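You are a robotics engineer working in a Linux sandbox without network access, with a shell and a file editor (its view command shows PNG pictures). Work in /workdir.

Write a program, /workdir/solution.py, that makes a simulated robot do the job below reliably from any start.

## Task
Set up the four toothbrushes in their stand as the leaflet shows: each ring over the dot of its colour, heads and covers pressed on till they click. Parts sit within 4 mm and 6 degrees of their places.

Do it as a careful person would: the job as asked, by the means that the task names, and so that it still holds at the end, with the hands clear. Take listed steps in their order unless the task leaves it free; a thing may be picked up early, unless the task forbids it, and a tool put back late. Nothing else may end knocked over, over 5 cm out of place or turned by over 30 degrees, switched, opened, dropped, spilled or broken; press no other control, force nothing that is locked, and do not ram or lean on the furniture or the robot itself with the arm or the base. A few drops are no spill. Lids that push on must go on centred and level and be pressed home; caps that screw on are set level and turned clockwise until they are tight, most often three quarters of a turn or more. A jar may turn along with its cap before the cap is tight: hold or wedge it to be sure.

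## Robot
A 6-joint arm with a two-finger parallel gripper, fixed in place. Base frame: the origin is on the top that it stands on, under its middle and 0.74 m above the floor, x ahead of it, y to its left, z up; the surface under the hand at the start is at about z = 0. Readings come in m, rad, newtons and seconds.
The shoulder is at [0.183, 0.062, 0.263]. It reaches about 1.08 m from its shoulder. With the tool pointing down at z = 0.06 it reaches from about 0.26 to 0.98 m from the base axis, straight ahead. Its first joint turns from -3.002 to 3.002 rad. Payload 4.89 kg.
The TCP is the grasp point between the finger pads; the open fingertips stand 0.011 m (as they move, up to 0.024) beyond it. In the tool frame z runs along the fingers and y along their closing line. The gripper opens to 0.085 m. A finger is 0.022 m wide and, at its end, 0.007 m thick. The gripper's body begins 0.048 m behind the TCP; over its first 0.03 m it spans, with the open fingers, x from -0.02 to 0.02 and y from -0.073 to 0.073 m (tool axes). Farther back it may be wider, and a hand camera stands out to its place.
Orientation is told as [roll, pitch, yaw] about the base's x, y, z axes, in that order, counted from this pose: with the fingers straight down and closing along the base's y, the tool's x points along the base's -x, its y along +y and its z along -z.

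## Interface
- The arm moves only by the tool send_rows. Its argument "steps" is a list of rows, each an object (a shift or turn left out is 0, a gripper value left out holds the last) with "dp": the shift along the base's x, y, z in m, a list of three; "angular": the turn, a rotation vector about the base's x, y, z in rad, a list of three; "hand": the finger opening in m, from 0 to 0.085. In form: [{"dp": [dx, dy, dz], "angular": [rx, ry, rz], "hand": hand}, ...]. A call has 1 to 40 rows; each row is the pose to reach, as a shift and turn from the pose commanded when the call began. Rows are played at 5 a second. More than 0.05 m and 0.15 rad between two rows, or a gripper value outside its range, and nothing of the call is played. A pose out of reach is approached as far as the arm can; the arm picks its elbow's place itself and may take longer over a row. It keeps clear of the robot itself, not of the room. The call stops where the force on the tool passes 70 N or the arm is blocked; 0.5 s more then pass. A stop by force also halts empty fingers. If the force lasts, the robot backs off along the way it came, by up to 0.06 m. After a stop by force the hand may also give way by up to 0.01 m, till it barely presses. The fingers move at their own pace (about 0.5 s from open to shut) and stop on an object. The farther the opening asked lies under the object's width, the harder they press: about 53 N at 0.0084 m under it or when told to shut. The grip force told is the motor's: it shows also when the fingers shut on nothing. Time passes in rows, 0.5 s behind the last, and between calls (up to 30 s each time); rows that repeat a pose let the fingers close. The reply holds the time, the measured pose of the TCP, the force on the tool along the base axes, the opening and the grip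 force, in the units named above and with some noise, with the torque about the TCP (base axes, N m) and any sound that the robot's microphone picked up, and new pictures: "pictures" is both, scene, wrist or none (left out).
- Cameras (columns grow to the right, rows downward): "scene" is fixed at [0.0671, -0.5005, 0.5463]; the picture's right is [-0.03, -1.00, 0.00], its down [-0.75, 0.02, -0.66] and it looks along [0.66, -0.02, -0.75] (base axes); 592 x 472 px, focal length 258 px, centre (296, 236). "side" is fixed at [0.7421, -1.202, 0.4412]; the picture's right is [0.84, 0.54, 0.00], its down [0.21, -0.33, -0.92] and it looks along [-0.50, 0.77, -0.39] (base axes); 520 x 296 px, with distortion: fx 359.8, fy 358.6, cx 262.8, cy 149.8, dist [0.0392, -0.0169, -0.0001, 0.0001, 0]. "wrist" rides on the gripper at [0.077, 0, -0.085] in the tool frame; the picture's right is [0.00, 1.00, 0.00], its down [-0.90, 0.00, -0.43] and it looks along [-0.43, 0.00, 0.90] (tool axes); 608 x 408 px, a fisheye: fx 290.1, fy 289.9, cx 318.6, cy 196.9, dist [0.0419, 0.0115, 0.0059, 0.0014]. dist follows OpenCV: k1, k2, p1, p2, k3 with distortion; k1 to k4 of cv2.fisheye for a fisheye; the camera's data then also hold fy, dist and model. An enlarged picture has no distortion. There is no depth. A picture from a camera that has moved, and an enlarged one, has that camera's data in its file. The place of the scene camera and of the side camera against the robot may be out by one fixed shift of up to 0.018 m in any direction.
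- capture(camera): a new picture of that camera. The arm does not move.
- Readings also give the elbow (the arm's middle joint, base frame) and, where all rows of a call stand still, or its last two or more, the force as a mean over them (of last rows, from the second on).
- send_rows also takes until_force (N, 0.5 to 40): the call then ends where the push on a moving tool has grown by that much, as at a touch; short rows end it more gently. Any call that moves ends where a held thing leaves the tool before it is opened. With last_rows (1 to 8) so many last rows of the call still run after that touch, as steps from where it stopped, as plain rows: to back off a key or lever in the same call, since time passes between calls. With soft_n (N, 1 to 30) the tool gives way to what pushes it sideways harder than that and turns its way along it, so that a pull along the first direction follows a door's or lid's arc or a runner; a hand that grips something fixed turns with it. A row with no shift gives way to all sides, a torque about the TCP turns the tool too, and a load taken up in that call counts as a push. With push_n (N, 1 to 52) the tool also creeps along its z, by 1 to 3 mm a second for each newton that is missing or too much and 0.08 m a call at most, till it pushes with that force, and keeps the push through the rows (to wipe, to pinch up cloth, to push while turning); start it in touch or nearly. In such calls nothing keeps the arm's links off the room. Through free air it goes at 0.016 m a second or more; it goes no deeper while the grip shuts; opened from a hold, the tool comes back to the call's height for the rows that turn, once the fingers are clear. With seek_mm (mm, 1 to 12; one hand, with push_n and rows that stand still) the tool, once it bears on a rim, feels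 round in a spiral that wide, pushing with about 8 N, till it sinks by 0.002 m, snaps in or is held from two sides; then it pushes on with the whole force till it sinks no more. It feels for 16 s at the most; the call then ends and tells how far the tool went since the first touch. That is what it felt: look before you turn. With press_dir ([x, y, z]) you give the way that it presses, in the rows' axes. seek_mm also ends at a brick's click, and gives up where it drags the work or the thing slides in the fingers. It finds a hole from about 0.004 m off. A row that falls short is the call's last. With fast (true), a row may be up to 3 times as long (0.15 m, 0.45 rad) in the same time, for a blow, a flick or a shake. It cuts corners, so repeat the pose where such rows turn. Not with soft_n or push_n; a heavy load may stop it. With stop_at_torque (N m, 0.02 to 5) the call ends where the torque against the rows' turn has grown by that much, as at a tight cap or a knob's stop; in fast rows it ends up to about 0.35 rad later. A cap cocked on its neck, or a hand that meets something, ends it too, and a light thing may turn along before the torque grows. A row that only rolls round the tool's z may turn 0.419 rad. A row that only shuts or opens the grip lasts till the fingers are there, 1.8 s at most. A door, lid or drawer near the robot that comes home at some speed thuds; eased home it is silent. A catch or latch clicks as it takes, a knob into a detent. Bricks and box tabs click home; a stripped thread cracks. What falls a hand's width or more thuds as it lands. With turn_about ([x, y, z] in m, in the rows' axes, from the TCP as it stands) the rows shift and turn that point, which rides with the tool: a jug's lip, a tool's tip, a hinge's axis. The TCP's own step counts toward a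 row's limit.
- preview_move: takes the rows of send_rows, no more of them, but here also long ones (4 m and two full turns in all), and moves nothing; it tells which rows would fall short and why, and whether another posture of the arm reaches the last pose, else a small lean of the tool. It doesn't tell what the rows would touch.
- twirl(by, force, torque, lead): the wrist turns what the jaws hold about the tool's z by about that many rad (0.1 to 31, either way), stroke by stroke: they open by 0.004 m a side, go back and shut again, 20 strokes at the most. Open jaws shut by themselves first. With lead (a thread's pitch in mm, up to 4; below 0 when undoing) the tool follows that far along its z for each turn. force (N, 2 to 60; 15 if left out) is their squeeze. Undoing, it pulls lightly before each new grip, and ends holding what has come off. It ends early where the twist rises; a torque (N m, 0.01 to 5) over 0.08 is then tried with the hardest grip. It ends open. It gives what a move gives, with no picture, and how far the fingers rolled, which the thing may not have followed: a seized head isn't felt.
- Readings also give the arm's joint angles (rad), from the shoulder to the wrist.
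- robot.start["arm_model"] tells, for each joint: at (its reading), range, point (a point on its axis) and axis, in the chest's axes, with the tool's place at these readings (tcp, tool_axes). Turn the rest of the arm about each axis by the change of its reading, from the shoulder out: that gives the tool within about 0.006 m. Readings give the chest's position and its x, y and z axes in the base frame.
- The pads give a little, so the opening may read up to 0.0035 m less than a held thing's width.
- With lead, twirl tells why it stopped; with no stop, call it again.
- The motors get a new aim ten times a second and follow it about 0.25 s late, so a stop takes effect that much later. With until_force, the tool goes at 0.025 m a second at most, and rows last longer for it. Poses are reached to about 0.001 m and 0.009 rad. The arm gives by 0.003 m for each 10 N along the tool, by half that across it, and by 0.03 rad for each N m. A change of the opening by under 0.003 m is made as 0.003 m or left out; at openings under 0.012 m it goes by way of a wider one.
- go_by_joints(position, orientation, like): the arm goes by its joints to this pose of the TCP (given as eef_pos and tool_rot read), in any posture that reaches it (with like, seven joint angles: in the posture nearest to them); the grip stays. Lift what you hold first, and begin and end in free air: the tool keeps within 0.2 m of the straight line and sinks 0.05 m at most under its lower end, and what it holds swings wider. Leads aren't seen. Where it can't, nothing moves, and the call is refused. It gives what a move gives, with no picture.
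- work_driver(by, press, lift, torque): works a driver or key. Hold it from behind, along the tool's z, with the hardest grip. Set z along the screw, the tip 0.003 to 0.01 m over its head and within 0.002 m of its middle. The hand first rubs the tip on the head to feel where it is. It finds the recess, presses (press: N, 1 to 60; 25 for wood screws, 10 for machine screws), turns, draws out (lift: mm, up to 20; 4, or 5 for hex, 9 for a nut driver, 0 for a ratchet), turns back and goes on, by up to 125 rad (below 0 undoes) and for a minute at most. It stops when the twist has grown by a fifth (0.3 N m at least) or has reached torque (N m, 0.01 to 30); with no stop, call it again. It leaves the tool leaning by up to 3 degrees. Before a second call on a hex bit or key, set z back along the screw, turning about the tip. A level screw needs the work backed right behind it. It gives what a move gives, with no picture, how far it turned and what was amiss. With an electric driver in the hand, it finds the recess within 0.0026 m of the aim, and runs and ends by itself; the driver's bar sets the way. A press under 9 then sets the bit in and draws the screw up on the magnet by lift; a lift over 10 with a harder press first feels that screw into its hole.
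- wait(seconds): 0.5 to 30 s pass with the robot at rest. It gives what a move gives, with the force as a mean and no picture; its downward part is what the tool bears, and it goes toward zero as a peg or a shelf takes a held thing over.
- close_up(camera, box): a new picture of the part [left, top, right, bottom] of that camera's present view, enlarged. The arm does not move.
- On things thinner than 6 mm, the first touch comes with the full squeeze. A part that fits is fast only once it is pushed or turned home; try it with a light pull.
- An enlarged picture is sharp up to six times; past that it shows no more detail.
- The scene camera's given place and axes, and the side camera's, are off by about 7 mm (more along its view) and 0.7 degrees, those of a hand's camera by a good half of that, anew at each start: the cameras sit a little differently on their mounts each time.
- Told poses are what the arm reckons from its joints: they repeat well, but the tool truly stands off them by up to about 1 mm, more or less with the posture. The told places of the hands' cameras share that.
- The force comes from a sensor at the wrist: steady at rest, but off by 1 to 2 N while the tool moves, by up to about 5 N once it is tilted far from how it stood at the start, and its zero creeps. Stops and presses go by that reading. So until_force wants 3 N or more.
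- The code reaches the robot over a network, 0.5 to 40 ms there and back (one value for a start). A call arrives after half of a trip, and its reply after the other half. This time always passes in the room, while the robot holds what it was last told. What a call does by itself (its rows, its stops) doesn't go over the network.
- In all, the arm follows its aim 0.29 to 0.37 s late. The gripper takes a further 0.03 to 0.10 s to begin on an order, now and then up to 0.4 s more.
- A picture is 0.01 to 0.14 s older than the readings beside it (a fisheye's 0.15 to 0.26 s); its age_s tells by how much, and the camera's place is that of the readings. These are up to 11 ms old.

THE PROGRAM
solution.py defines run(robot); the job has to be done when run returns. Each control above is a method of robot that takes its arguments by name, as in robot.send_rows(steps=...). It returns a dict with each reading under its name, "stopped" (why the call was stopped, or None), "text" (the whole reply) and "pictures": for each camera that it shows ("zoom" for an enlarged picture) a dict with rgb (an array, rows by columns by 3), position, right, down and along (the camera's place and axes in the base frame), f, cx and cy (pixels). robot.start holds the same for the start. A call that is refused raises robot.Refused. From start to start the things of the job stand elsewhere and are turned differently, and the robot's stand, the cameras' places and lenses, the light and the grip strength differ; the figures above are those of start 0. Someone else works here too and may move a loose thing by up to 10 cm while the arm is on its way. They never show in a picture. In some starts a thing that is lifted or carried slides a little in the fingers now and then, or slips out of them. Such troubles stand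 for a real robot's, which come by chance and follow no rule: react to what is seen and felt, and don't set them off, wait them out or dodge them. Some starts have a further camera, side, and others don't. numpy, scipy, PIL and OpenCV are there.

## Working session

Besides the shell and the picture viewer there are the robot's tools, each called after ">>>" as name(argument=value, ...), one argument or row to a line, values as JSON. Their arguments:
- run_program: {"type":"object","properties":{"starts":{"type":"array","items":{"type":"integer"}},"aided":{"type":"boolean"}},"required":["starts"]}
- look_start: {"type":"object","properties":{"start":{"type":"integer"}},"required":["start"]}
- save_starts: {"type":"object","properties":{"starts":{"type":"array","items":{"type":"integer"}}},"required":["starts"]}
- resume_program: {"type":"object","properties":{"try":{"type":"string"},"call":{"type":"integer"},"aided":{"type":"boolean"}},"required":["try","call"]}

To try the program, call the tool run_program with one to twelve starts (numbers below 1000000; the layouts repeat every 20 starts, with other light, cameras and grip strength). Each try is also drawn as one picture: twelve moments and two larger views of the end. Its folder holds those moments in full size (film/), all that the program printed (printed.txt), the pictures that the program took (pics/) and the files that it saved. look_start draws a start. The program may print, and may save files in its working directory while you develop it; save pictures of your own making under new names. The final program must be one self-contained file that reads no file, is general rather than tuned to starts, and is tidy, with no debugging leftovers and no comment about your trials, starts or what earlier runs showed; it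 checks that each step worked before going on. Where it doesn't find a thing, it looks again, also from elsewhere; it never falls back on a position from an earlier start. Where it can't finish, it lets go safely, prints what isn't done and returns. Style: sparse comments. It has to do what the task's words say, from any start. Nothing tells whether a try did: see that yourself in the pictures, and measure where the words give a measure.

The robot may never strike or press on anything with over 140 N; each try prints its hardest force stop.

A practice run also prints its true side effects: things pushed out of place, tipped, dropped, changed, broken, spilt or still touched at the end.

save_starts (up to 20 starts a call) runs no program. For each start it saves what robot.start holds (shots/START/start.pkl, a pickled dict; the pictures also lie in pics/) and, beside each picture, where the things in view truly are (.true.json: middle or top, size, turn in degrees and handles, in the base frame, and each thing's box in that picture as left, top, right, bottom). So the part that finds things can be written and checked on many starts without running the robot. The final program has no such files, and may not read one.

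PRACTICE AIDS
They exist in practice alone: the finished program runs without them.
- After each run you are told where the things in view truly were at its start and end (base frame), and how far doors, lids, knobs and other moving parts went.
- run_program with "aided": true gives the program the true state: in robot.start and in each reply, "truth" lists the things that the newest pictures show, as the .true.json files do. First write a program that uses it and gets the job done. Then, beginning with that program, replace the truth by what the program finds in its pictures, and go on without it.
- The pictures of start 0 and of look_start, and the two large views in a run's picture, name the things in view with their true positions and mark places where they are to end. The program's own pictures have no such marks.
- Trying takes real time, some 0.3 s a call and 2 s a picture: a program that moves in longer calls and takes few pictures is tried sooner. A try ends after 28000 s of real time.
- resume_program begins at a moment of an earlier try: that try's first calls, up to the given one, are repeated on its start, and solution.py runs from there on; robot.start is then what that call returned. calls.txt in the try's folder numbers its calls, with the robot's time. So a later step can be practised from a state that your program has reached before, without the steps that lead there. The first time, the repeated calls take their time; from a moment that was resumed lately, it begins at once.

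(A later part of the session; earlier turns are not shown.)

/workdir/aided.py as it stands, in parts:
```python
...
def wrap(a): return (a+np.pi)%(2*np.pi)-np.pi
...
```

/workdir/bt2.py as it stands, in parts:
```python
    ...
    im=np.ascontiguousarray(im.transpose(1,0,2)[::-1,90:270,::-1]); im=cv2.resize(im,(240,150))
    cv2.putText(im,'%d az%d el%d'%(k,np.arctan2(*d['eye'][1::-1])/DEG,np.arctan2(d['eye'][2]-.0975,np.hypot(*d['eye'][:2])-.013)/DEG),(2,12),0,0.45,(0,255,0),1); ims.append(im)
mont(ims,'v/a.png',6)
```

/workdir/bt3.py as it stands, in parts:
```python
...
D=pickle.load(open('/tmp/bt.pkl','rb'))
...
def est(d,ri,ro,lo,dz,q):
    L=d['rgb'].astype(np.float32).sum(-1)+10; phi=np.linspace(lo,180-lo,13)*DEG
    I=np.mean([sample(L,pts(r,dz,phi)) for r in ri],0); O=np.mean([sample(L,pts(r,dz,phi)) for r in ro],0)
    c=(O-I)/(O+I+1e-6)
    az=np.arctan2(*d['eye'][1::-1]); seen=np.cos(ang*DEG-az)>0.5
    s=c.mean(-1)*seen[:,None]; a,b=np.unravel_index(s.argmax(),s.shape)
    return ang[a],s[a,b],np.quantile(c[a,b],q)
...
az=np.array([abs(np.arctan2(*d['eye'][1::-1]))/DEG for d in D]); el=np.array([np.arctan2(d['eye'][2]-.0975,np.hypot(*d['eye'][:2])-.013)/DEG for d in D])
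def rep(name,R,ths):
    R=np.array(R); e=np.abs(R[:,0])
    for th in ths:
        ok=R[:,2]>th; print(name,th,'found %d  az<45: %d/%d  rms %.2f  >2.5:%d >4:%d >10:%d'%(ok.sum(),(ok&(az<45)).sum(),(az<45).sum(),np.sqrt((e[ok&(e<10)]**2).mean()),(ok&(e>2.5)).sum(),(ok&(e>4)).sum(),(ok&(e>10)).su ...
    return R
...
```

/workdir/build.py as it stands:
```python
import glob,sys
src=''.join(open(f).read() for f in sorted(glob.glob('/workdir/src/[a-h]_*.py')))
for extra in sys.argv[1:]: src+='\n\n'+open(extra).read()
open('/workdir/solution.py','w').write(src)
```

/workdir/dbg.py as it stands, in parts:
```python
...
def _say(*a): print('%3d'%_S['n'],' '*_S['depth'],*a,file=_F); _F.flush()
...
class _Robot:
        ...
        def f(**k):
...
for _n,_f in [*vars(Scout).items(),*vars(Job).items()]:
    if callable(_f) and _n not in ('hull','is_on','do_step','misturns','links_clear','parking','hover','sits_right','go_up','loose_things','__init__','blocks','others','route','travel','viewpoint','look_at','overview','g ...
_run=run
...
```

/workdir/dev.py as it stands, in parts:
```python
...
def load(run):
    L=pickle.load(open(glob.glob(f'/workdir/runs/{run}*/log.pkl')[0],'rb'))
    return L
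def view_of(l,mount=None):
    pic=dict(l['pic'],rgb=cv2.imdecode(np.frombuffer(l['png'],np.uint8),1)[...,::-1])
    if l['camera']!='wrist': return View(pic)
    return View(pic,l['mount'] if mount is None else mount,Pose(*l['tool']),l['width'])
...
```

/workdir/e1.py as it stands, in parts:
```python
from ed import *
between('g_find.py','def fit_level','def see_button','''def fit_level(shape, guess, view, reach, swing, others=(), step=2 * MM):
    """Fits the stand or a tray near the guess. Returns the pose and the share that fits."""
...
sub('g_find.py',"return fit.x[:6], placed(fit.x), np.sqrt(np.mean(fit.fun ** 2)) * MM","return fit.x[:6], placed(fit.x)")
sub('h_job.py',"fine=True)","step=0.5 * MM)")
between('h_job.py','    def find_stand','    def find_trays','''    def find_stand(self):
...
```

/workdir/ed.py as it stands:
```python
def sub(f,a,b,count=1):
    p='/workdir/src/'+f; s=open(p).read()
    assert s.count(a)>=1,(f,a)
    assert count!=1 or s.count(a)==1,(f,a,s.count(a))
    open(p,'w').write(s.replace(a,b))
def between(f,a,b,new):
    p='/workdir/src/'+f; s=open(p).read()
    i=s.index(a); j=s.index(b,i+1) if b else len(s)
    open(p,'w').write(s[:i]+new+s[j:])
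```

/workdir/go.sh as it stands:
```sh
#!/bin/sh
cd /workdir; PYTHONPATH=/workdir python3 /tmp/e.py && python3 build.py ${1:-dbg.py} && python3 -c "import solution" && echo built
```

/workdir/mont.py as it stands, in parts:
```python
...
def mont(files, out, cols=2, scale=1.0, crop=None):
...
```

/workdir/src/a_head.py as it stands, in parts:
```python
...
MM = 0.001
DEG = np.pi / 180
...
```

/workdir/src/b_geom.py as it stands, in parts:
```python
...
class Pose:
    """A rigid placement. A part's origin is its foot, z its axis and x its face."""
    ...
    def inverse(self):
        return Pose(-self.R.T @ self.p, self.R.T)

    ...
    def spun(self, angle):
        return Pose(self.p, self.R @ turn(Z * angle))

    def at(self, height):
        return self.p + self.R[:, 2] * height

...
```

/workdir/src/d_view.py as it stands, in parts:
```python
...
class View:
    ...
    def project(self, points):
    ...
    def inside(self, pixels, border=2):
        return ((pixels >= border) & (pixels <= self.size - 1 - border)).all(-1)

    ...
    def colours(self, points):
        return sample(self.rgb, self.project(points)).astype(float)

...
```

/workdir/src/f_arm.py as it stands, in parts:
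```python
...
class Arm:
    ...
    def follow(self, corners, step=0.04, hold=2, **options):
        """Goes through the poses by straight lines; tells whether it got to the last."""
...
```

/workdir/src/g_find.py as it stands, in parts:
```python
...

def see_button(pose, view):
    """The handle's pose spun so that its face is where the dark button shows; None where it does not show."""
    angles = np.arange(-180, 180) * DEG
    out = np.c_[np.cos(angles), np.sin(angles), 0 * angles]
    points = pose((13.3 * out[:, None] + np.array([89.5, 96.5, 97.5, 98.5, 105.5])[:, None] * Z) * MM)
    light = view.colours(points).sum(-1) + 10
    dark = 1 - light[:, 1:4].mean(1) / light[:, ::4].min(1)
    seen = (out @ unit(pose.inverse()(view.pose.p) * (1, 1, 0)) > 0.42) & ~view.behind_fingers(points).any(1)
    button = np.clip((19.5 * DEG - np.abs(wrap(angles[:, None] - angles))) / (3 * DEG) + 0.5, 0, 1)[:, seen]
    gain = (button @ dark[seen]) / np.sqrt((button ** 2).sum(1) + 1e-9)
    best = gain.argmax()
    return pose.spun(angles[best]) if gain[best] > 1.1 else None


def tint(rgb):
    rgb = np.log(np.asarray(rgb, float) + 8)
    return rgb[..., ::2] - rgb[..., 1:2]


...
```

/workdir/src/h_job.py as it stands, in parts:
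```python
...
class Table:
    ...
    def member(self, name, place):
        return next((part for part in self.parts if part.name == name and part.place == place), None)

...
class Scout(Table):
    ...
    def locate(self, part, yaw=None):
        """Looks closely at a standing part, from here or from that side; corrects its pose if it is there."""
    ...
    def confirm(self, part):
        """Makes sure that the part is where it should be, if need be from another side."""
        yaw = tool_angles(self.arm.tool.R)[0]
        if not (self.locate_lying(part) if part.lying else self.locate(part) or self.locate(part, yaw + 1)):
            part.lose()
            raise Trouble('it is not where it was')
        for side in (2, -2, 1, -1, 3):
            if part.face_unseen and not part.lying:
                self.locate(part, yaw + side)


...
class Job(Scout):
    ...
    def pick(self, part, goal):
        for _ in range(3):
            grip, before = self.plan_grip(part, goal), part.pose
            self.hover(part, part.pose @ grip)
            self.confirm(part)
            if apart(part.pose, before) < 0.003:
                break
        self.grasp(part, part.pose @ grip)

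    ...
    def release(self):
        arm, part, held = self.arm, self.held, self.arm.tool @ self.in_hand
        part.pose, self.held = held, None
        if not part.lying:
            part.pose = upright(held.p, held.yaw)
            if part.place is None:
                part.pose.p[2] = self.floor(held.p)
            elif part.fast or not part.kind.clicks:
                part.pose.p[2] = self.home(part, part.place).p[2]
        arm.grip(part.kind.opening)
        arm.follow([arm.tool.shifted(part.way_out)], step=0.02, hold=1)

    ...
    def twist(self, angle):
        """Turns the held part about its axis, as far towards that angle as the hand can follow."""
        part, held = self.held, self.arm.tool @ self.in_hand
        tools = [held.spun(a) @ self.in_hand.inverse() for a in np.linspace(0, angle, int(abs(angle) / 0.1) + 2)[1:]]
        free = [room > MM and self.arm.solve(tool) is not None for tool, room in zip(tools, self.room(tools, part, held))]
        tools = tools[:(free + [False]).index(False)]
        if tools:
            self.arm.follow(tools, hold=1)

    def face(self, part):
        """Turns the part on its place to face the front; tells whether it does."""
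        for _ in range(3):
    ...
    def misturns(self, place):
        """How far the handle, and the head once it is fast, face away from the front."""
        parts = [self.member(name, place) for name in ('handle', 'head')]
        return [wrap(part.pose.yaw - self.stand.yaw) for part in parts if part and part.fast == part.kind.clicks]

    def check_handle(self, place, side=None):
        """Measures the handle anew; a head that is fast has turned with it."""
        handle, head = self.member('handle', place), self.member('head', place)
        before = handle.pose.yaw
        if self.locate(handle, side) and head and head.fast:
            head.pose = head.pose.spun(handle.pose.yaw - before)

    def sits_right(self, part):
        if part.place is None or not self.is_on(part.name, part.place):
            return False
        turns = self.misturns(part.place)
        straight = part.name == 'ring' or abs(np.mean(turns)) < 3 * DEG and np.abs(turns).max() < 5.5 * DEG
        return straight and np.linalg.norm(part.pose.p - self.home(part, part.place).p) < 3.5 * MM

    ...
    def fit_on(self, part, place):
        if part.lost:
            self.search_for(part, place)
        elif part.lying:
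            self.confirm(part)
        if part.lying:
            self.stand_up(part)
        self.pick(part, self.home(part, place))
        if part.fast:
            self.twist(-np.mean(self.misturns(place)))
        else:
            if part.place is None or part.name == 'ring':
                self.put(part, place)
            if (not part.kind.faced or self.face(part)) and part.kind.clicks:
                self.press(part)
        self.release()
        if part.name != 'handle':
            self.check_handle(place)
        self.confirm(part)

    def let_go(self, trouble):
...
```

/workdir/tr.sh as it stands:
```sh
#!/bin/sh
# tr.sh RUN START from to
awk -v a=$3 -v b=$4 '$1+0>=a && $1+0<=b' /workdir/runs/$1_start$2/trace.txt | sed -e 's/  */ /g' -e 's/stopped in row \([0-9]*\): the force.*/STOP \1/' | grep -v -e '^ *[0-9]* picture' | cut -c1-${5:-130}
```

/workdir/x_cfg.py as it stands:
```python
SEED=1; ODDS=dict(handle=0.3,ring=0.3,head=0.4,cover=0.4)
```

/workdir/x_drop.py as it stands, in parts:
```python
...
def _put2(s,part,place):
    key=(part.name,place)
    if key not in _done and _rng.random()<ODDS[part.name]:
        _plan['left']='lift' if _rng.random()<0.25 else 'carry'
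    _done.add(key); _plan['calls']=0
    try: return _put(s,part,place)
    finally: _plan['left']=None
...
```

```bash
cd /workdir; cat > bt4.py <<'E'
from bt3 import *
for ri,ro,lo,dz,q in (((3.5,4),(5,5.5),15,3,.15),((3.5,4),(5,5.5),10,2,.25),((3.8,),(5.2,),10,3,.15),((3.8,),(5.2,),15,3,.25)):
    R=rep(str((ri,ro,lo,dz,q)),[est(d,ri,ro,lo,np.arange(-dz,dz+.1,.5),q) for d in D],[0.1,0.14])
R=np.array([est(d,(3.8,),(5.2,),10,np.arange(-3,3.1,.5),.15) for d in D])
miss=np.where((R[:,2]<0.12)&(az<45))[0]; print([(D[k]['run'][-8:],D[k]['i'],int(az[k]),int(el[k]),D[k]['held'],round(R[k,2],2)) for k in miss][:24])
ims=[]
for k in miss[:24]:
    d=D[k]; im=d['rgb'].copy()
    im=np.ascontiguousarray(im.transpose(1,0,2)[::-1,90:270,::-1]); im=cv2.resize(im,(180,110))
    cv2.putText(im,'%d az%d el%d'%(k,az[k],el[k]),(2,12),0,0.45,(0,255,0),1); ims.append(im)
mont(ims,'v/a.png',6)
E
python3 bt4.py
```

```text
((3.5, 4), (5, 5.5), 15, 3, 0.15) 0.1 found 814  az<45: 721/741  rms 0.68  >2.5:3 >4:1 >10:0
((3.5, 4), (5, 5.5), 15, 3, 0.15) 0.14 found 795  az<45: 706/741  rms 0.64  >2.5:2 >4:0 >10:0
((3.5, 4), (5, 5.5), 10, 2, 0.25) 0.1 found 832  az<45: 736/741  rms 0.79  >2.5:6 >4:3 >10:0
((3.5, 4), (5, 5.5), 10, 2, 0.25) 0.14 found 827  az<45: 734/741  rms 0.72  >2.5:3 >4:0 >10:0
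((3.8,), (5.2,), 10, 3, 0.15) 0.1 found 814  az<45: 721/741  rms 1.03  >2.5:14 >4:0 >10:0
((3.8,), (5.2,), 10, 3, 0.15) 0.14 found 800  az<45: 710/741  rms 1.03  >2.5:13 >4:0 >10:0
((3.8,), (5.2,), 15, 3, 0.25) 0.1 found 836  az<45: 736/741  rms 1.02  >2.5:13 >4:6 >10:3
((3.8,), (5.2,), 15, 3, 0.25) 0.14 found 825  az<45: 734/741  rms 0.96  >2.5:7 >4:0 >10:0
[('1_start7', 21, 43, 58, True, np.float64(-0.12)), ('1_start7', 22, 44, 58, True, np.float64(-0.15)), ('_start11', 13, 31, 56, True, np.float64(0.11)), ('_start11', 17, 31, 56, True, np.float64(-0.01)), ('_start11', 18, 31, 56, True, np.float64(0.05)), ('2_start9', 82, 37, 67, False, np.float64(-0.01)), ('_start17', 112, 40, 68, False, np.float64(-0.01)), ('_start18', 13, 33, 54, True, np.float64(0.07)), ('_start18', 28, 33, 54, True, np.float64(0.08)), ('_start18', 29, 33, 54, True, np.float64(0.06)), ('_start18', 32, 33, 54, True, np.float64(0.03)), ('_start18', 33, 33, 54, True, np.float64(0.03)), ('_start20', 17, 31, 53, True, np.float64(0.04)), ('_start20', 18, 30, 53, True, np.float64(0.1)), ('_start20', 25, 30, 54, True, np.float64(0.09)), ('_start20', 26, 30, 54, True, np.float64(0.07)), ('_start21', 17, 30, 57, True, np.float64(-0.06)), ('_start21', 18, 30, 56, True, np.float64(-0.03)), ('_start23', 55, 39, 57, True, np.float64(-0.01)), ('_start24', 37, 40, 84, False, np.float64(0.11)), ('_start25', 18, 29, 54, True, np.float64(0.11)), ('_start26', 31, 41, 84, False, np.float64(0.1)), ('_start27', 21, 31, 55, True, np.float64(0.09)), ('_start27', 22, 31, 54, True, np.float64(0.05))]
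```

View /workdir/v/a.png

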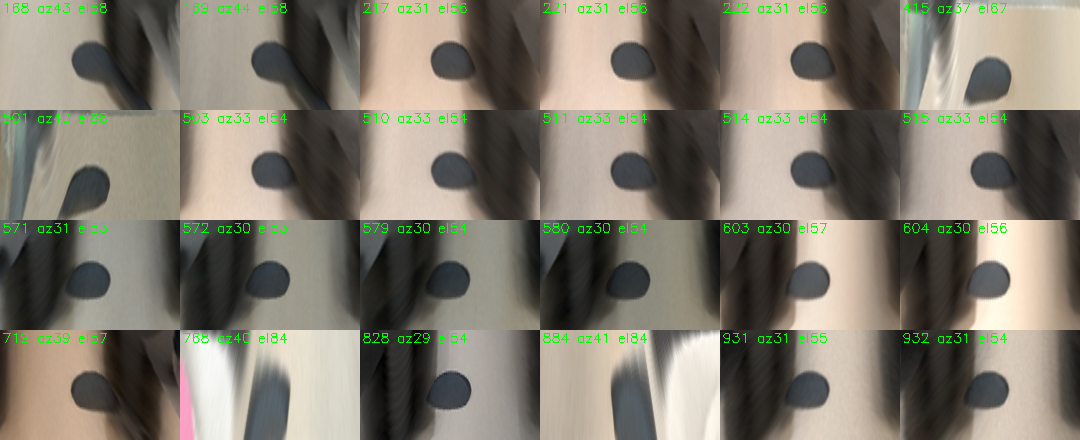

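```bash
cd /workdir; cat > /tmp/e.py <<'E'
from ed import *
between('g_find.py','def see_button(pose, view):','def tint(rgb):','''def see_button(pose, view):
    """The handle's pose spun to where its dark button shows, or None.
    The button stands proud, so only its upper rim keeps its place in a view from above."""
    eye = pose.inverse()(view.pose.p)
    spins = np.arctan2(eye[1], eye[0]) + np.arange(-60, 61) * DEG
    spin, height, r, a = np.meshgrid(spins, np.arange(95.5, 100, 0.5), (3.5, 4, 5, 5.5),
                                     np.linspace(10, 170, 13) * DEG, indexing='ij')
    bearing = spin + r * np.cos(a) / 13.3
    points = np.stack([13.3 * np.cos(bearing), 13.3 * np.sin(bearing), height + r * np.sin(a)], -1)
    light = view.colours(pose(points * MM)).sum(-1) + 10
    inner, outer = light[:, :, :2].sum(2), light[:, :, 2:].sum(2)
    contrast = (outer - inner) / (outer + inner)
    best = np.unravel_index(contrast.mean(-1).argmax(), contrast.shape[:2])
    return pose.spun(spins[best[0]]) if np.quantile(contrast[best], 0.25) > 0.14 else None


''')
sub('h_job.py',"""        for side in (2, -2, 1, -1, 3):
            if part.face_unseen and not part.lying:
                self.locate(part, yaw + side)
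""","""        self.find_face(part)

    def find_face(self, part):
        \"\"\"Looks at a standing handle from side after side till its button has shown.\"\"\"
        for side in (0, 2, -2, 1, -1, 3):
            if part.face_unseen and not part.lying:
                self.locate(part, part.pose.yaw + np.pi + side)
""")
between('h_job.py',"    def check_handle(self, place, side=None):","    def sits_right",'''    def check_handle(self, place, side=None):
        """Measures the handle anew; a head that is fast has turned with it."""
        handle, head = self.member('handle', place), self.member('head', place)
        before, handle.face_unseen = handle.pose.yaw, True
        self.locate(handle, side)
        self.find_face(handle)
        if head and head.fast:
            head.pose = head.pose.spun(handle.pose.yaw - before)

''')
sub('h_job.py',"""        part.pose, self.held = held, None
        if not part.lying:""","""        part.pose, part.face_unseen, self.held = held, part.name == 'handle', None
        if not part.lying:""")
sub('h_job.py','''        """Turns the held part about its axis, as far towards that angle as the hand can follow."""''',
'''        """Turns the held part about its axis, as far towards that angle as the hand can follow; tells how far."""''')
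sub('h_job.py',"""            self.arm.follow(tools, hold=1)

    def face""","""            self.arm.follow(tools, hold=1)
        return wrap((self.arm.tool @ self.in_hand).yaw - held.yaw)

    def face""")
sub('h_job.py',"""            self.twist(-np.mean(self.misturns(place)))
""","""            turned = self.twist(-np.mean(self.misturns(place)))
            for other in (self.member('handle', place), self.member('head', place)):
                other.pose = other.pose.spun(turned)
""")
sub('h_job.py',"""        if part.name != 'handle':
            self.check_handle(place)
        self.confirm(part)
""","""        self.confirm(part)
        if part.name != 'handle':
            self.check_handle(place, but=part)
""")
sub('h_job.py',"""        self.confirm(part)
        if part.name != 'handle':
            self.check_handle(place, but=part)
""","""        if part.name != 'handle':
            self.check_handle(place)
        self.confirm(part)
""")
E
./go.sh; sed -i "s/'hull','is_on'/'hull','find_face','is_on'/" dbg.py
cat >> dbg.py <<'E'
_see_button=see_button
def see_button(pose,view):
    out=_see_button(pose,view); T=[t for t in _S['truth'] or [] if 'handle' in t['name']]
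    t=T and min(T,key=lambda t:np.linalg.norm(t['centre']-pose.at(0.0735)))
    _say('button',out and '%.1f'%(out.yaw/DEG),'err %.1f'%(wrap(out.yaw+np.pi/2-t['yaw']*DEG)/DEG) if out and t else ''); return out
E
python3 build.py dbg.py
cat > bt5.py <<'E'
from dev import *
E=[];n=0
for d in sorted(glob.glob('/workdir/runs/02[36]_start*')):
    for i,l in enumerate(pickle.load(open(d+'/log.pkl','rb'))):
        F=[f for f in l['fits'] if f[0]=='handle' and f[3]>0.34]
        if not F or not l['truth'] or l['camera']!='wrist': continue
        _,p,R,q=max(F,key=lambda f:f[3]); pose=Pose(p,R); T=[t for t in l['truth'] if 'handle' in t['name']]
        if pose.tilt>0.3 or not T: continue
        t=min(T,key=lambda t:np.linalg.norm(t['centre']-pose.at(0.0735)))
        if np.linalg.norm(t['centre']-pose.at(0.0735))>0.004: continue
        o=see_button(pose,view_of(l)); n+=1
        if o: E.append(wrap(o.yaw+np.pi/2-t['yaw']*DEG)/DEG)
E=np.array(E); print(n,len(E),E.mean(),E.std(),np.sort(np.abs(E))[-8:])
E
python3 bt5.py
```

```text
built
650 494 1.9800878451271338 11.17444853161633 [45.24 45.61 45.74 46.   46.28 46.78 47.21 67.9 ]
```

```bash
cd /workdir; sed -i 's/        if o: E.append(wrap(o.yaw+np.pi\/2-t\[.yaw.\]\*DEG)\/DEG)/        if o:\n            E.append(wrap(o.yaw+np.pi\/2-t["yaw"]*DEG)\/DEG)\n            if abs(E[-1])>3.5: print(d[-11:],i,l["held"] and l["held"][0],round(E[-1]),end="; ")/' bt5.py; python3 bt5.py
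```

```text
023_start17 29 ring -11; 023_start17 37 ring -31; 023_start17 41 ring 68; 023_start17 84 head 30; 023_start19 48 ring -8; 023_start19 56 ring 23; 023_start19 60 ring 45; 023_start19 78 head -30; 023_start19 97 head -19; 026_start20 29 ring -18; 026_start20 37 ring -18; 026_start20 41 ring -9; 026_start20 50 head 44; 026_start20 55 head 45; 026_start20 60 head 45; 026_start21 37 ring 31; 026_start21 41 ring -30; 026_start21 55 head 45; 026_start22 34 ring -30; 026_start22 42 ring 9; 026_start22 46 ring 11; 026_start22 50 head 45; 026_start22 55 head 46; 026_start22 60 head 47; 026_start22 65 head 47; 026_start23 32 ring -40; 026_start23 47 ring 24; 026_start23 51 ring 27; 026_start23 61 head 42; 026_start23 74 head 45; 026_start23 114 None 5; 026_start24 32 ring 30; 026_start24 51 ring -40; 026_start24 55 head 46; 026_start24 71 head 46; 026_start24 76 head 44; 026_start26 33 ring 40; 026_start26 52 head 45; 026_start26 57 head 45; 026_start26 62 head 46; 026_start26 67 head 43; 026_start27 31 ring -11; 026_start27 43 ring -41; 026_start27 52 head 45; 026_start27 57 head 44; 026_start27 62 head 43; 650 494 1.9800878451271338 11.17444853161633 [45.24 45.61 45.74 46.   46.28 46.78 47.21 67.9 ]
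```

```bash
cd /workdir; cat > /tmp/e.py <<'E'
from ed import *
sub('g_find.py','''    points = np.stack([13.3 * np.cos(bearing), 13.3 * np.sin(bearing), height + r * np.sin(a)], -1)
    light = view.colours(pose(points * MM)).sum(-1) + 10
''','''    points = pose(np.stack([13.3 * np.cos(bearing), 13.3 * np.sin(bearing), height + r * np.sin(a)], -1) * MM)
    light = view.colours(points).sum(-1) + 10
''')
sub('g_find.py',"(outer - inner) / (outer + inner)\n","(outer - inner) / (outer + inner) * view.inside(view.project(points)).all(2)\n")
E
./go.sh; python3 bt5.py
```

```text
built
026_start23 114 None 5; 650 471 0.13229223885492683 0.8195632327285537 [2.27 2.32 2.56 2.6  2.68 2.93 2.98 5.21]
```

>>> run_program(
  starts=[23,24,28,29,30,31],
  aided=true,
)

```text
start 23: the program ran to its end; ended at 531 s after 345 calls; force stops 0; side effects: none; picture: runs/027_start23/film.png
truly, at the start (base frame, m): toothbrush stand middle [0.357, -0.539, 0.018], turned 174.0 degrees; toothbrush handle middle [0.31, -0.85, 0.078], turned 97.0 degrees; blue marker ring middle [0.498, -0.742, 0.004], turned 157.0 degrees; toothbrush handle middle [0.302, -0.79, 0.078], turned 97.0 degrees; pink marker ring middle [0.385, -0.84, 0.008], turned 97.0 degrees; toothbrush handle middle [0.295, -0.731, 0.078], turned 97.0 degrees; green marker ring middle [0.363, -0.662, 0.008], turned 97.0 degrees; toothbrush handle middle [0.288, -0.671, 0.078], turned 97.0 degrees; orange marker ring middle [0.461, -0.805, 0.004], turned 15.0 degrees; sonic brush head middle [0.374, -0.3, 0.037], turned 90.0 degrees; travel cover middle [0.297, -0.3, 0.047], turned 90.0 degrees; sonic brush head middle [0.374, -0.24, 0.037], turned 90.0 degrees; travel cover middle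 [0.297, -0.24, 0.047], turned 90.0 degrees; sonic brush head middle [0.374, -0.18, 0.037], turned 90.0 degrees; travel cover middle [0.297, -0.18, 0.047], turned 90.0 degrees; sonic brush head middle [0.374, -0.12, 0.037], turned 90.0 degrees
truly, at the end (base frame, m): toothbrush stand middle [0.357, -0.539, 0.018], turned 174.0 degrees; toothbrush handle middle [0.268, -0.529, 0.082], turned 173.0 degrees; blue marker ring middle [0.447, -0.55, 0.13], turned -110.0 degrees; toothbrush handle middle [0.327, -0.536, 0.082], turned 174.0 degrees; pink marker ring middle [0.388, -0.542, 0.13], turned -150.0 degrees; toothbrush handle middle [0.388, -0.542, 0.082], turned 173.0 degrees; green marker ring middle [0.327, -0.536, 0.13], turned 144.0 degrees; toothbrush handle middle [0.447, -0.55, 0.082], turned 174.0 degrees; orange marker ring middle [0.268, -0.53, 0.13], turned 99.0 degrees; sonic brush head middle [0.447, -0.549, 0.168], turned 174.0 degrees; travel cover middle [0.447, -0.55, 0.163], turned 163.0 degrees; sonic brush head middle [0.388, -0.541, 0.168], turned 174.0 degrees; travel cover middle [0.388, -0.542, 0.163], turned 84.0 degrees; sonic brush head middle [0.327, -0.536, 0.168], turned 174.0 degrees; travel cover middle [0.327, -0.536, 0.163], turned 83.0 degrees; sonic brush head middle [0.268, -0.529, 0.168], turned 173.0 degrees
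real 739 s, cpu 34 s, pictures 85

start 24: the program ran to its end; ended at 543 s after 348 calls; force stops 0; side effects: none; picture: runs/027_start24/film.png
truly, at the start (base frame, m): toothbrush stand middle [0.396, -0.557, 0.018], turned 133.0 degrees; toothbrush handle middle [0.297, -0.93, 0.078], turned 90.0 degrees; blue marker ring middle [0.387, -0.869, 0.008], turned 63.0 degrees; toothbrush handle middle [0.297, -0.87, 0.078], turned 90.0 degrees; pink marker ring middle [0.373, -0.93, 0.008], turned 90.0 degrees; toothbrush handle middle [0.297, -0.81, 0.078], turned 90.0 degrees; green marker ring middle [0.373, -0.75, 0.008], turned 90.0 degrees; toothbrush handle middle [0.297, -0.75, 0.078], turned 90.0 degrees; orange marker ring middle [0.432, -0.857, 0.004], turned 3.0 degrees; sonic brush head middle [0.374, -0.35, 0.037], turned 90.0 degrees; travel cover middle [0.297, -0.35, 0.047], turned 90.0 degrees; sonic brush head middle [0.374, -0.29, 0.037], turned 90.0 degrees; travel cover middle [0.297, -0.29, 0.047], turned 90.0 degrees; sonic brush head middle [0.374, -0.23, 0.037], turned 90.0 degrees; travel cover middle [0.297, -0.23, 0.047], turned 90.0 degrees; sonic brush head middle [0.374, -0.17, 0.037], turned 90.0 degrees
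truly, at the end (base frame, m): toothbrush stand middle [0.396, -0.557, 0.018], turned 133.0 degrees; toothbrush handle middle [0.334, -0.491, 0.082], turned 132.0 degrees; blue marker ring middle [0.457, -0.622, 0.13], turned 76.0 degrees; toothbrush handle middle [0.375, -0.534, 0.082], turned 133.0 degrees; pink marker ring middle [0.416, -0.579, 0.13], turned 173.0 degrees; toothbrush handle middle [0.416, -0.579, 0.082], turned 133.0 degrees; green marker ring middle [0.375, -0.534, 0.13], turned 164.0 degrees; toothbrush handle middle [0.457, -0.622, 0.082], turned 133.0 degrees; orange marker ring middle [0.334, -0.491, 0.13], turned 16.0 degrees; sonic brush head middle [0.458, -0.622, 0.168], turned 133.0 degrees; travel cover middle [0.457, -0.622, 0.163], turned 123.0 degrees; sonic brush head middle [0.416, -0.579, 0.168], turned 133.0 degrees; travel cover middle [0.416, -0.579, 0.163], turned 42.0 degrees; sonic brush head middle [0.375, -0.534, 0.168], turned 133.0 degrees; travel cover middle [0.375, -0.534, 0.163], turned 43.0 degrees; sonic brush head middle [0.335, -0.491, 0.168], turned 134.0 degrees
real 735 s, cpu 34 s, pictures 85

start 28: the program ran to its end; ended at 536 s after 354 calls; force stops 0; side effects: none; picture: runs/027_start28/film.png
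truly, at the start (base frame, m): toothbrush stand middle [0.394, -0.482, 0.018], turned 126.0 degrees; toothbrush handle middle [0.297, -0.88, 0.078], turned 90.0 degrees; blue marker ring middle [0.373, -0.76, 0.008], turned 90.0 degrees; toothbrush handle middle [0.297, -0.82, 0.078], turned 90.0 degrees; pink marker ring middle [0.373, -0.88, 0.008], turned 90.0 degrees; toothbrush handle middle [0.297, -0.76, 0.078], turned 90.0 degrees; green marker ring middle [0.373, -0.7, 0.008], turned 90.0 degrees; toothbrush handle middle [0.297, -0.7, 0.078], turned 90.0 degrees; orange marker ring middle [0.457, -0.798, 0.004], turned 159.0 degrees; sonic brush head middle [0.374, -0.3, 0.037], turned 90.0 degrees; travel cover middle [0.297, -0.3, 0.047], turned 90.0 degrees; sonic brush head middle [0.374, -0.24, 0.037], turned 90.0 degrees; travel cover middle [0.297, -0.24, 0.047], turned 90.0 degrees; sonic brush head middle [0.374, -0.18, 0.037], turned 90.0 degrees; travel cover middle [0.297, -0.18, 0.047], turned 90.0 degrees; sonic brush head middle [0.374, -0.12, 0.037], turned 90.0 degrees
truly, at the end (base frame, m): toothbrush stand middle [0.394, -0.482, 0.018], turned 126.0 degrees; toothbrush handle middle [0.341, -0.408, 0.082], turned 125.0 degrees; blue marker ring middle [0.447, -0.556, 0.13], turned 176.0 degrees; toothbrush handle middle [0.376, -0.458, 0.082], turned 125.0 degrees; pink marker ring middle [0.411, -0.505, 0.13], turned 164.0 degrees; toothbrush handle middle [0.411, -0.505, 0.082], turned 122.0 degrees; green marker ring middle [0.376, -0.458, 0.13], turned 137.0 degrees; toothbrush handle middle [0.447, -0.555, 0.082], turned 124.0 degrees; orange marker ring middle [0.341, -0.407, 0.13], turned -146.0 degrees; sonic brush head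 middle [0.447, -0.555, 0.168], turned 125.0 degrees; travel cover middle [0.447, -0.555, 0.163], turned 115.0 degrees; sonic brush head middle [0.411, -0.505, 0.168], turned 124.0 degrees; travel cover middle [0.411, -0.505, 0.163], turned 120.0 degrees; sonic brush head middle [0.376, -0.457, 0.168], turned 126.0 degrees; travel cover middle [0.376, -0.458, 0.163], turned 35.0 degrees; sonic brush head middle [0.342, -0.407, 0.168], turned 125.0 degrees
real 742 s, cpu 34 s, pictures 87

start 29: the program ran to its end; ended at 593 s after 360 calls; force stops 0; side effects: none; picture: runs/027_start29/film.png
truly, at the start (base frame, m): toothbrush stand middle [0.398, -0.478, 0.018], turned -123.0 degrees; toothbrush handle middle [0.297, -0.88, 0.078], turned 90.0 degrees; blue marker ring middle [0.451, -0.74, 0.004], turned -39.0 degrees; toothbrush handle middle [0.297, -0.82, 0.078], turned 90.0 degrees; pink marker ring middle [0.373, -0.88, 0.008], turned 90.0 degrees; toothbrush handle middle [0.297, -0.76, 0.078], turned 90.0 degrees; green marker ring middle [0.373, -0.7, 0.008], turned 90.0 degrees; toothbrush handle middle [0.297, -0.7, 0.078], turned 90.0 degrees; orange marker ring middle [0.457, -0.785, 0.004], turned -166.0 degrees; sonic brush head middle [0.374, -0.3, 0.037], turned 90.0 degrees; travel cover middle [0.297, -0.3, 0.047], turned 90.0 degrees; sonic brush head middle [0.374, -0.24, 0.037], turned 90.0 degrees; travel cover middle [0.297, -0.24, 0.047], turned 90.0 degrees; sonic brush head middle [0.374, -0.18, 0.037], turned 90.0 degrees; travel cover middle [0.297, -0.18, 0.047], turned 90.0 degrees; sonic brush head middle [0.374, -0.12, 0.037], turned 90.0 degrees
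truly, at the end (base frame, m): toothbrush stand middle [0.398, -0.478, 0.018], turned -123.0 degrees; toothbrush handle middle [0.349, -0.553, 0.082], turned -124.0 degrees; blue marker ring middle [0.447, -0.402, 0.13], turned 98.0 degrees; toothbrush handle middle [0.382, -0.503, 0.082], turned -123.0 degrees; pink marker ring middle [0.413, -0.453, 0.13], turned -82.0 degrees; toothbrush handle middle [0.414, -0.453, 0.082], turned -122.0 degrees; green marker ring middle [0.382, -0.503, 0.13], turned -93.0 degrees; toothbrush handle middle [0.447, -0.402, 0.082], turned -123.0 degrees; orange marker ring middle [0.349, -0.552, 0.13], turned -49.0 degrees; sonic brush head middle [0.446, -0.402, 0.168], turned -124.0 degrees; travel cover middle [0.447, -0.402, 0.163], turned 156.0 degrees; sonic brush head middle [0.413, -0.452, 0.168], turned -123.0 degrees; travel cover middle [0.414, -0.453, 0.163], turned 147.0 degrees; sonic brush head middle [0.382, -0.503, 0.168], turned -123.0 degrees; travel cover middle [0.382, -0.503, 0.163], turned -127.0 degrees; sonic brush head middle [0.348, -0.552, 0.168], turned -124.0 degrees
real 795 s, cpu 33 s, pictures 85

start 30: the program ran to its end; ended at 593 s after 378 calls; force stops 0; side effects: none; picture: runs/027_start30/film.png
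truly, at the start (base frame, m): toothbrush stand middle [0.324, -0.51, 0.018], turned 97.0 degrees; toothbrush handle middle [0.297, -0.88, 0.078], turned 90.0 degrees; blue marker ring middle [0.396, -0.755, 0.008], turned 163.0 degrees; toothbrush handle middle [0.297, -0.82, 0.078], turned 90.0 degrees; pink marker ring middle [0.373, -0.88, 0.008], turned 90.0 degrees; toothbrush handle middle [0.297, -0.76, 0.078], turned 90.0 degrees; green marker ring middle [0.373, -0.7, 0.008], turned 90.0 degrees; toothbrush handle middle [0.297, -0.7, 0.078], turned 90.0 degrees; orange marker ring middle [0.373, -0.82, 0.008], turned 90.0 degrees; sonic brush head middle [0.374, -0.3, 0.037], turned 90.0 degrees; travel cover middle [0.297, -0.3, 0.047], turned 90.0 degrees; sonic brush head middle [0.374, -0.24, 0.037], turned 90.0 degrees; travel cover middle [0.297, -0.24, 0.047], turned 90.0 degrees; sonic brush head middle [0.374, -0.18, 0.037], turned 90.0 degrees; travel cover middle [0.297, -0.18, 0.047], turned 90.0 degrees; sonic brush head middle [0.374, -0.12, 0.037], turned 90.0 degrees
truly, at the end (base frame, m): toothbrush stand middle [0.324, -0.51, 0.018], turned 97.0 degrees; toothbrush handle middle [0.313, -0.422, 0.082], turned 96.0 degrees; blue marker ring middle [0.335, -0.6, 0.13], turned 170.0 degrees; toothbrush handle middle [0.32, -0.48, 0.082], turned 97.0 degrees; pink marker ring middle [0.328, -0.541, 0.13], turned 127.0 degrees; toothbrush handle middle [0.328, -0.54, 0.082], turned 97.0 degrees; green marker ring middle [0.321, -0.481, 0.13], turned 136.0 degrees; toothbrush handle middle [0.335, -0.6, 0.082], turned 97.0 degrees; orange marker ring middle [0.313, -0.422, 0.13], turned 127.0 degrees; sonic brush head middle [0.336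, -0.6, 0.168], turned 97.0 degrees; travel cover middle [0.335, -0.6, 0.163], turned 16.0 degrees; sonic brush head middle [0.329, -0.54, 0.168], turned 97.0 degrees; travel cover middle [0.328, -0.54, 0.163], turned 6.0 degrees; sonic brush head middle [0.321, -0.48, 0.168], turned 97.0 degrees; travel cover middle [0.32, -0.48, 0.163], turned 6.0 degrees; sonic brush head middle [0.313, -0.422, 0.168], turned 97.0 degrees
real 795 s, cpu 35 s, pictures 94

start 31: the program ran to its end; ended at 614 s after 373 calls; force stops 0; side effects: none; picture: runs/027_start31/film.png
truly, at the start (base frame, m): toothbrush stand middle [0.329, -0.568, 0.018], turned 7.0 degrees; toothbrush handle middle [0.281, -0.87, 0.078], turned 83.0 degrees; blue marker ring middle [0.394, -0.78, 0.008], turned -85.0 degrees; toothbrush handle middle [0.289, -0.811, 0.078], turned 83.0 degrees; pink marker ring middle [0.357, -0.88, 0.008], turned 83.0 degrees; toothbrush handle middle [0.297, -0.751, 0.078], turned 83.0 degrees; green marker ring middle [0.38, -0.702, 0.008], turned 83.0 degrees; toothbrush handle middle [0.305, -0.692, 0.078], turned 83.0 degrees; orange marker ring middle [0.387, -0.818, 0.008], turned -2.0 degrees; sonic brush head middle [0.374, -0.3, 0.037], turned 90.0 degrees; travel cover middle [0.297, -0.3, 0.047], turned 90.0 degrees; sonic brush head middle [0.374, -0.24, 0.037], turned 90.0 degrees; travel cover middle [0.297, -0.24, 0.047], turned 90.0 degrees; sonic brush head middle [0.374, -0.18, 0.037], turned 90.0 degrees; travel cover middle [0.297, -0.18, 0.047], turned 90.0 degrees; sonic brush head middle [0.374, -0.12, 0.037], turned 90.0 degrees
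truly, at the end (base frame, m): toothbrush stand middle [0.329, -0.568, 0.018], turned 7.0 degrees; toothbrush handle middle [0.418, -0.557, 0.082], turned 7.0 degrees; blue marker ring middle [0.239, -0.577, 0.13], turned -159.0 degrees; toothbrush handle middle [0.359, -0.564, 0.082], turned 6.0 degrees; pink marker ring middle [0.299, -0.571, 0.13], turned 29.0 degrees; toothbrush handle middle [0.298, -0.571, 0.082], turned 7.0 degrees; green marker ring middle [0.359, -0.563, 0.13], turned -30.0 degrees; toothbrush handle middle [0.239, -0.577, 0.082], turned 6.0 degrees; orange marker ring middle [0.418, -0.557, 0.13], turned -84.0 degrees; sonic brush head middle [0.239, -0.578, 0.168], turned 7.0 degrees; travel cover middle [0.239, -0.577, 0.163], turned -74.0 degrees; sonic brush head middle [0.299, -0.572, 0.168], turned 7.0 degrees; travel cover middle [0.298, -0.571, 0.163], turned -84.0 degrees; sonic brush head middle [0.359, -0.564, 0.168], turned 7.0 degrees; travel cover middle [0.359, -0.564, 0.163], turned -13.0 degrees; sonic brush head middle [0.418, -0.557, 0.168], turned 6.0 degrees
real 830 s, cpu 34 s, pictures 89
```

```bash
cd /workdir; python3 summ.py 027 new | cut -c1-110; grep -h "button\|install cover 1\|install head 1\|install pinkring" runs/027_start28/trace.txt | sed -e 's/  */ /g' | tr '\n' ';' | cut -c1-900; cp -r src src_v2; python3 build.py
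```

```text
== 027_start23

== 027_start24

== 027_start28

== 027_start29

== 027_start30

== 027_start31
47 [handle 1] slid 0.0052
79 [handle 3] slid 0.0046
217 [head 2] slid 0.0044
 26 button -0.0 err -0.0; 32 button 36.7 err 0.7; 37 button 37.3 err 2.3; 41 button 35.0 err 1.0; 43 button 0.3 err 0.3; 49 button 38.2 err 1.2; 53 button 36.3 err 2.3; 56 button 34.5 err 0.5; 58 button 0.2 err 0.2; 64 button 37.3 err 1.3; 68 button 35.3 err 0.3; 71 button 35.0 err -0.0; 73 button 0.3 err 0.3; 79 button 36.4 err 0.4; 83 button 37.0 err 2.0; 86 button 35.7 err 0.7;101 button 35.3 err 1.3;102 > install pinkring 1;117 button 34.3 err 0.3;133 button 35.4 err 0.4;149 button 35.5 err 0.5;172 button 34.9 err 0.9;173 > install head 1;195 button 34.5 err 0.5;218 button 35.2 err 0.2;243 button 36.4 err 1.4;266 button 34.9 err 0.9;267 > install cover 1;290 button 32.9 err 0.9;314 button 34.9 err -0.1;339 button 35.8 err 0.8;342 button 34.6 err 0.6;344 button None ;346 button 32.5 err 0.5;348 button None ;350 button 34.8 err -0.2;352 button 36.2 err 1.2;352 > install cover 1;
```

>>> run_program(
  starts=[32,33],
)

```text
start 32: the program ran to its end; ended at 562 s after 367 calls; force stops 0; side effects: none; picture: runs/028_start32/film.png
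truly, at the start (base frame, m): toothbrush stand middle [0.302, -0.565, 0.018], turned 177.0 degrees; toothbrush handle middle [0.247, -0.88, 0.078], turned 90.0 degrees; blue marker ring middle [0.373, -0.705, 0.004], turned 138.0 degrees; toothbrush handle middle [0.247, -0.82, 0.078], turned 90.0 degrees; pink marker ring middle [0.323, -0.88, 0.008], turned 90.0 degrees; toothbrush handle middle [0.247, -0.76, 0.078], turned 90.0 degrees; green marker ring middle [0.323, -0.7, 0.008], turned 90.0 degrees; toothbrush handle middle [0.247, -0.7, 0.078], turned 90.0 degrees; orange marker ring middle [0.407, -0.748, 0.004], turned 169.0 degrees; sonic brush head middle [0.334, -0.308, 0.037], turned 94.0 degrees; travel cover middle [0.257, -0.314, 0.047], turned 94.0 degrees; sonic brush head middle [0.329, -0.248, 0.037], turned 94.0 degrees; travel cover middle [0.253, -0.254, 0.047], turned 94.0 degrees; sonic brush head middle [0.325, -0.188, 0.037], turned 94.0 degrees; travel cover middle [0.249, -0.194, 0.047], turned 94.0 degrees; sonic brush head middle [0.321, -0.129, 0.037], turned 94.0 degrees
truly, at the end (base frame, m): toothbrush stand middle [0.302, -0.565, 0.018], turned 177.0 degrees; toothbrush handle middle [0.211, -0.561, 0.082], turned 177.0 degrees; blue marker ring middle [0.391, -0.57, 0.13], turned -93.0 degrees; toothbrush handle middle [0.273, -0.564, 0.082], turned 177.0 degrees; pink marker ring middle [0.333, -0.566, 0.13], turned 88.0 degrees; toothbrush handle middle [0.332, -0.566, 0.082], turned 178.0 degrees; green marker ring middle [0.273, -0.564, 0.13], turned -153.0 degrees; toothbrush handle middle [0.391, -0.57, 0.082], turned 179.0 degrees; orange marker ring middle [0.212, -0.561, 0.13], turned -144.0 degrees; sonic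 brush head middle [0.391, -0.57, 0.168], turned 177.0 degrees; travel cover middle [0.391, -0.57, 0.163], turned 97.0 degrees; sonic brush head middle [0.332, -0.566, 0.168], turned 176.0 degrees; travel cover middle [0.332, -0.566, 0.163], turned 176.0 degrees; sonic brush head middle [0.273, -0.563, 0.168], turned 177.0 degrees; travel cover middle [0.273, -0.564, 0.163], turned 157.0 degrees; sonic brush head middle [0.211, -0.561, 0.168], turned 178.0 degrees

start 33: the program ran to its end; ended at 554 s after 360 calls; force stops 0; side effects: none; picture: runs/028_start33/film.png
truly, at the start (base frame, m): toothbrush stand middle [0.353, -0.544, 0.018], turned 61.0 degrees; toothbrush handle middle [0.247, -0.93, 0.078], turned 90.0 degrees; blue marker ring middle [0.301, -0.837, 0.008], turned 124.0 degrees; toothbrush handle middle [0.247, -0.87, 0.078], turned 90.0 degrees; pink marker ring middle [0.323, -0.93, 0.008], turned 90.0 degrees; toothbrush handle middle [0.247, -0.81, 0.078], turned 90.0 degrees; green marker ring middle [0.323, -0.75, 0.008], turned 90.0 degrees; toothbrush handle middle [0.247, -0.75, 0.078], turned 90.0 degrees; orange marker ring middle [0.404, -0.768, 0.004], turned -126.0 degrees; sonic brush head middle [0.335, -0.355, 0.037], turned 95.0 degrees; travel cover middle [0.259, -0.362, 0.047], turned 95.0 degrees; sonic brush head middle [0.33, -0.295, 0.037], turned 95.0 degrees; travel cover middle [0.253, -0.302, 0.047], turned 95.0 degrees; sonic brush head middle [0.324, -0.235, 0.037], turned 95.0 degrees; travel cover middle [0.248, -0.242, 0.047], turned 95.0 degrees; sonic brush head middle [0.319, -0.176, 0.037], turned 95.0 degrees
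truly, at the end (base frame, m): toothbrush stand middle [0.353, -0.544, 0.018], turned 61.0 degrees; toothbrush handle middle [0.396, -0.466, 0.082], turned 61.0 degrees; blue marker ring middle [0.31, -0.624, 0.13], turned 136.0 degrees; toothbrush handle middle [0.367, -0.518, 0.082], turned 62.0 degrees; pink marker ring middle [0.339, -0.57, 0.13], turned 132.0 degrees; toothbrush handle middle [0.338, -0.57, 0.082], turned 61.0 degrees; green marker ring middle [0.367, -0.518, 0.13], turned 50.0 degrees; toothbrush handle middle [0.311, -0.624, 0.082], turned 62.0 degrees; orange marker ring middle [0.396, -0.466, 0.13], turned -166.0 degrees; sonic brush head middle [0.311, -0.624, 0.168], turned 62.0 degrees; travel cover middle [0.311, -0.624, 0.163], turned -19.0 degrees; sonic brush head middle [0.339, -0.57, 0.168], turned 61.0 degrees; travel cover middle [0.339, -0.57, 0.163], turned 61.0 degrees; sonic brush head middle [0.368, -0.519, 0.168], turned 60.0 degrees; travel cover middle [0.367, -0.518, 0.163], turned 61.0 degrees; sonic brush head middle [0.397, -0.466, 0.168], turned 61.0 degrees
```

```bash
cd /workdir; ./tr.sh 026 23 135 150 120 | grep -v "fit_slab\|fit tray\|fit stand" | head -40; ./tr.sh 026 24 125 129 120
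```

```text
135 NEW green marker ring [ 318. -690. 8.] 96.0 0
135 . 20 rows [ 363.2 -661.3 69.6] F [-0.8 0.8 0.8] w 27.9 
135 > confirm greenring
135 > locate greenring
136 fit ring [ 365.6 -669.3 4.4] yaw -0.0 tilt 0.0 share 0.14 | err [47.6 20.7 0.5] yaw -6.0 (tilt 0)
136 = False
136 > locate greenring -2.1400
137 . 12 rows [ 367.1 -653.6 136. ] F [-0.6 0.8 0. ] w 85.2 
138 fit ring [ 354.6 -667.1 4.4] yaw -0.0 tilt 0.0 share 0.09 | err [36.6 22.9 0.5] yaw -6.0 (tilt 0)
138 = False
138 ! Trouble('it is not where it was')
138 ! Trouble('it is not where it was')
138 ! Trouble('it is not where it was')
138 > let_go it is not where it was
139 . 3 rows [ 367.2 -653.7 228.1] F [-1. -0.2 0. ] w 85.2 
139 > review
140 . 23 rows [ 399.2 -539.2 254.4] F [-0.7 -0.3 1. ] w 85.2 
141 = [ 356.7 -539.3 -0.1] yaw 83.7 tilt 0.0
142 . 9 rows [ 377. -754.3 230.4] F [-0.3 1.1 0.8] w 85.2 
143 = [ 335.5 -755.7 -0. ] yaw 6.9 tilt 0.0
144 . 17 rows [ 376.7 -211.1 231.2] F [-0.5 0.7 0.3] w 85.2 
145 = [ 334.1 -210. -0. ] yaw 0.1 tilt 0.0
145 > find_rings
146 . 15 rows [ 436.1 -677. 218.2] F [-0.4 0.5 0.7] w 85.2 
148 . 11 rows [ 431.6 -795.3 218.9] F [-0.9 1.1 0.5] w 85.2 
149 > candidates greenring ['', ''] [ 394.4 -747.2 -0. ]
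149 fit ring [ 317.9 -689.9 4.4] yaw 0.0 tilt 0.0 share 0.84 | err [-0.1 0.1 0.6] yaw -6.0 (tilt 0)
149 fit ring [ 317.9 -689.9 4.4] yaw 0.0 tilt 0.0 share 0.84 | err [-0.1 0.1 0.6] yaw -6.0 (tilt 0)
149 = ['[ 317.9 -689.9 4.4] yaw 0.0 tilt 0.0', '[ 317.9 -689.9 4.4] yaw 0.0 tilt 0.0']
149 > candidates orangering ['', ''] [ 394.4 -747.2 -0. ]
149 fit ring [ 460.2 -805.1 -0. ] yaw 0.0 tilt 0.0 share 0.82 | err [-0.8 -0.1 0.1] yaw 75.0 (tilt 0)
149 fit ring [ 460.2 -805.1 -0. ] yaw 0.0 tilt 0.0 share 0.82 | err [-0.8 -0.1 0.1] yaw 75.0 (tilt 0)
149 = ['[ 460.2 -805.1 -0. ] yaw 0.0 tilt 0.0', '[ 460.2 -805.1 -0. ] yaw 0.0 tilt 0.0']
149 > fit_on greenring 2
149 > pick greenring
149 > plan_grip greenring
149 = grip [ 6. -0. 25.6] [180. 0. 0.]
150 . 25 rows [ 328.5 -672.8 98.7] F [0. 0.5 0.2] w 27.6 
125 NEW green marker ring [ 325. -823. 8.] 90.0 0
125 . 18 rows [ 373.3 -749.9 69.9] F [-0.2 0.3 0.7] w 28.1 
125 > confirm greenring
125 > locate greenring
126 fit ring [ 378. -758.1 4.4] yaw 0.0 tilt 0.0 share 0.12 | err [53. 64.9 0.5] yaw 0.0 (tilt 0)
126 = False
126 > locate greenring -2.1360
127 . 15 rows [ 377.6 -743.1 134.8] F [-0.2 0.9 0.2] w 85.1 
128 fit ring [ 365.2 -750.3 4.4] yaw 0.0 tilt 0.0 share 0.10 | err [40.2 72.7 0.5] yaw 0.0 (tilt 0)
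128 = False
128 ! Trouble('it is not where it was')
128 ! Trouble('it is not where it was')
128 ! Trouble('it is not where it was')
128 > let_go it is not where it was
129 . 3 rows [ 377.5 -742.8 227.7] F [ 0.1 0.3 -0.8] w 85.1 
129 > review
```

```bash
cd /workdir; echo "SEED=2; ODDS=dict(handle=0.3,ring=0.4,head=0.3,cover=0.3)" > x_cfg.py; sed -i 's/_rng.random()<0.25 else/_rng.random()<0.15 else/' x_drop.py; python3 build.py dbg.py x_cfg.py x_drop.py
```

```text
(no output)
```

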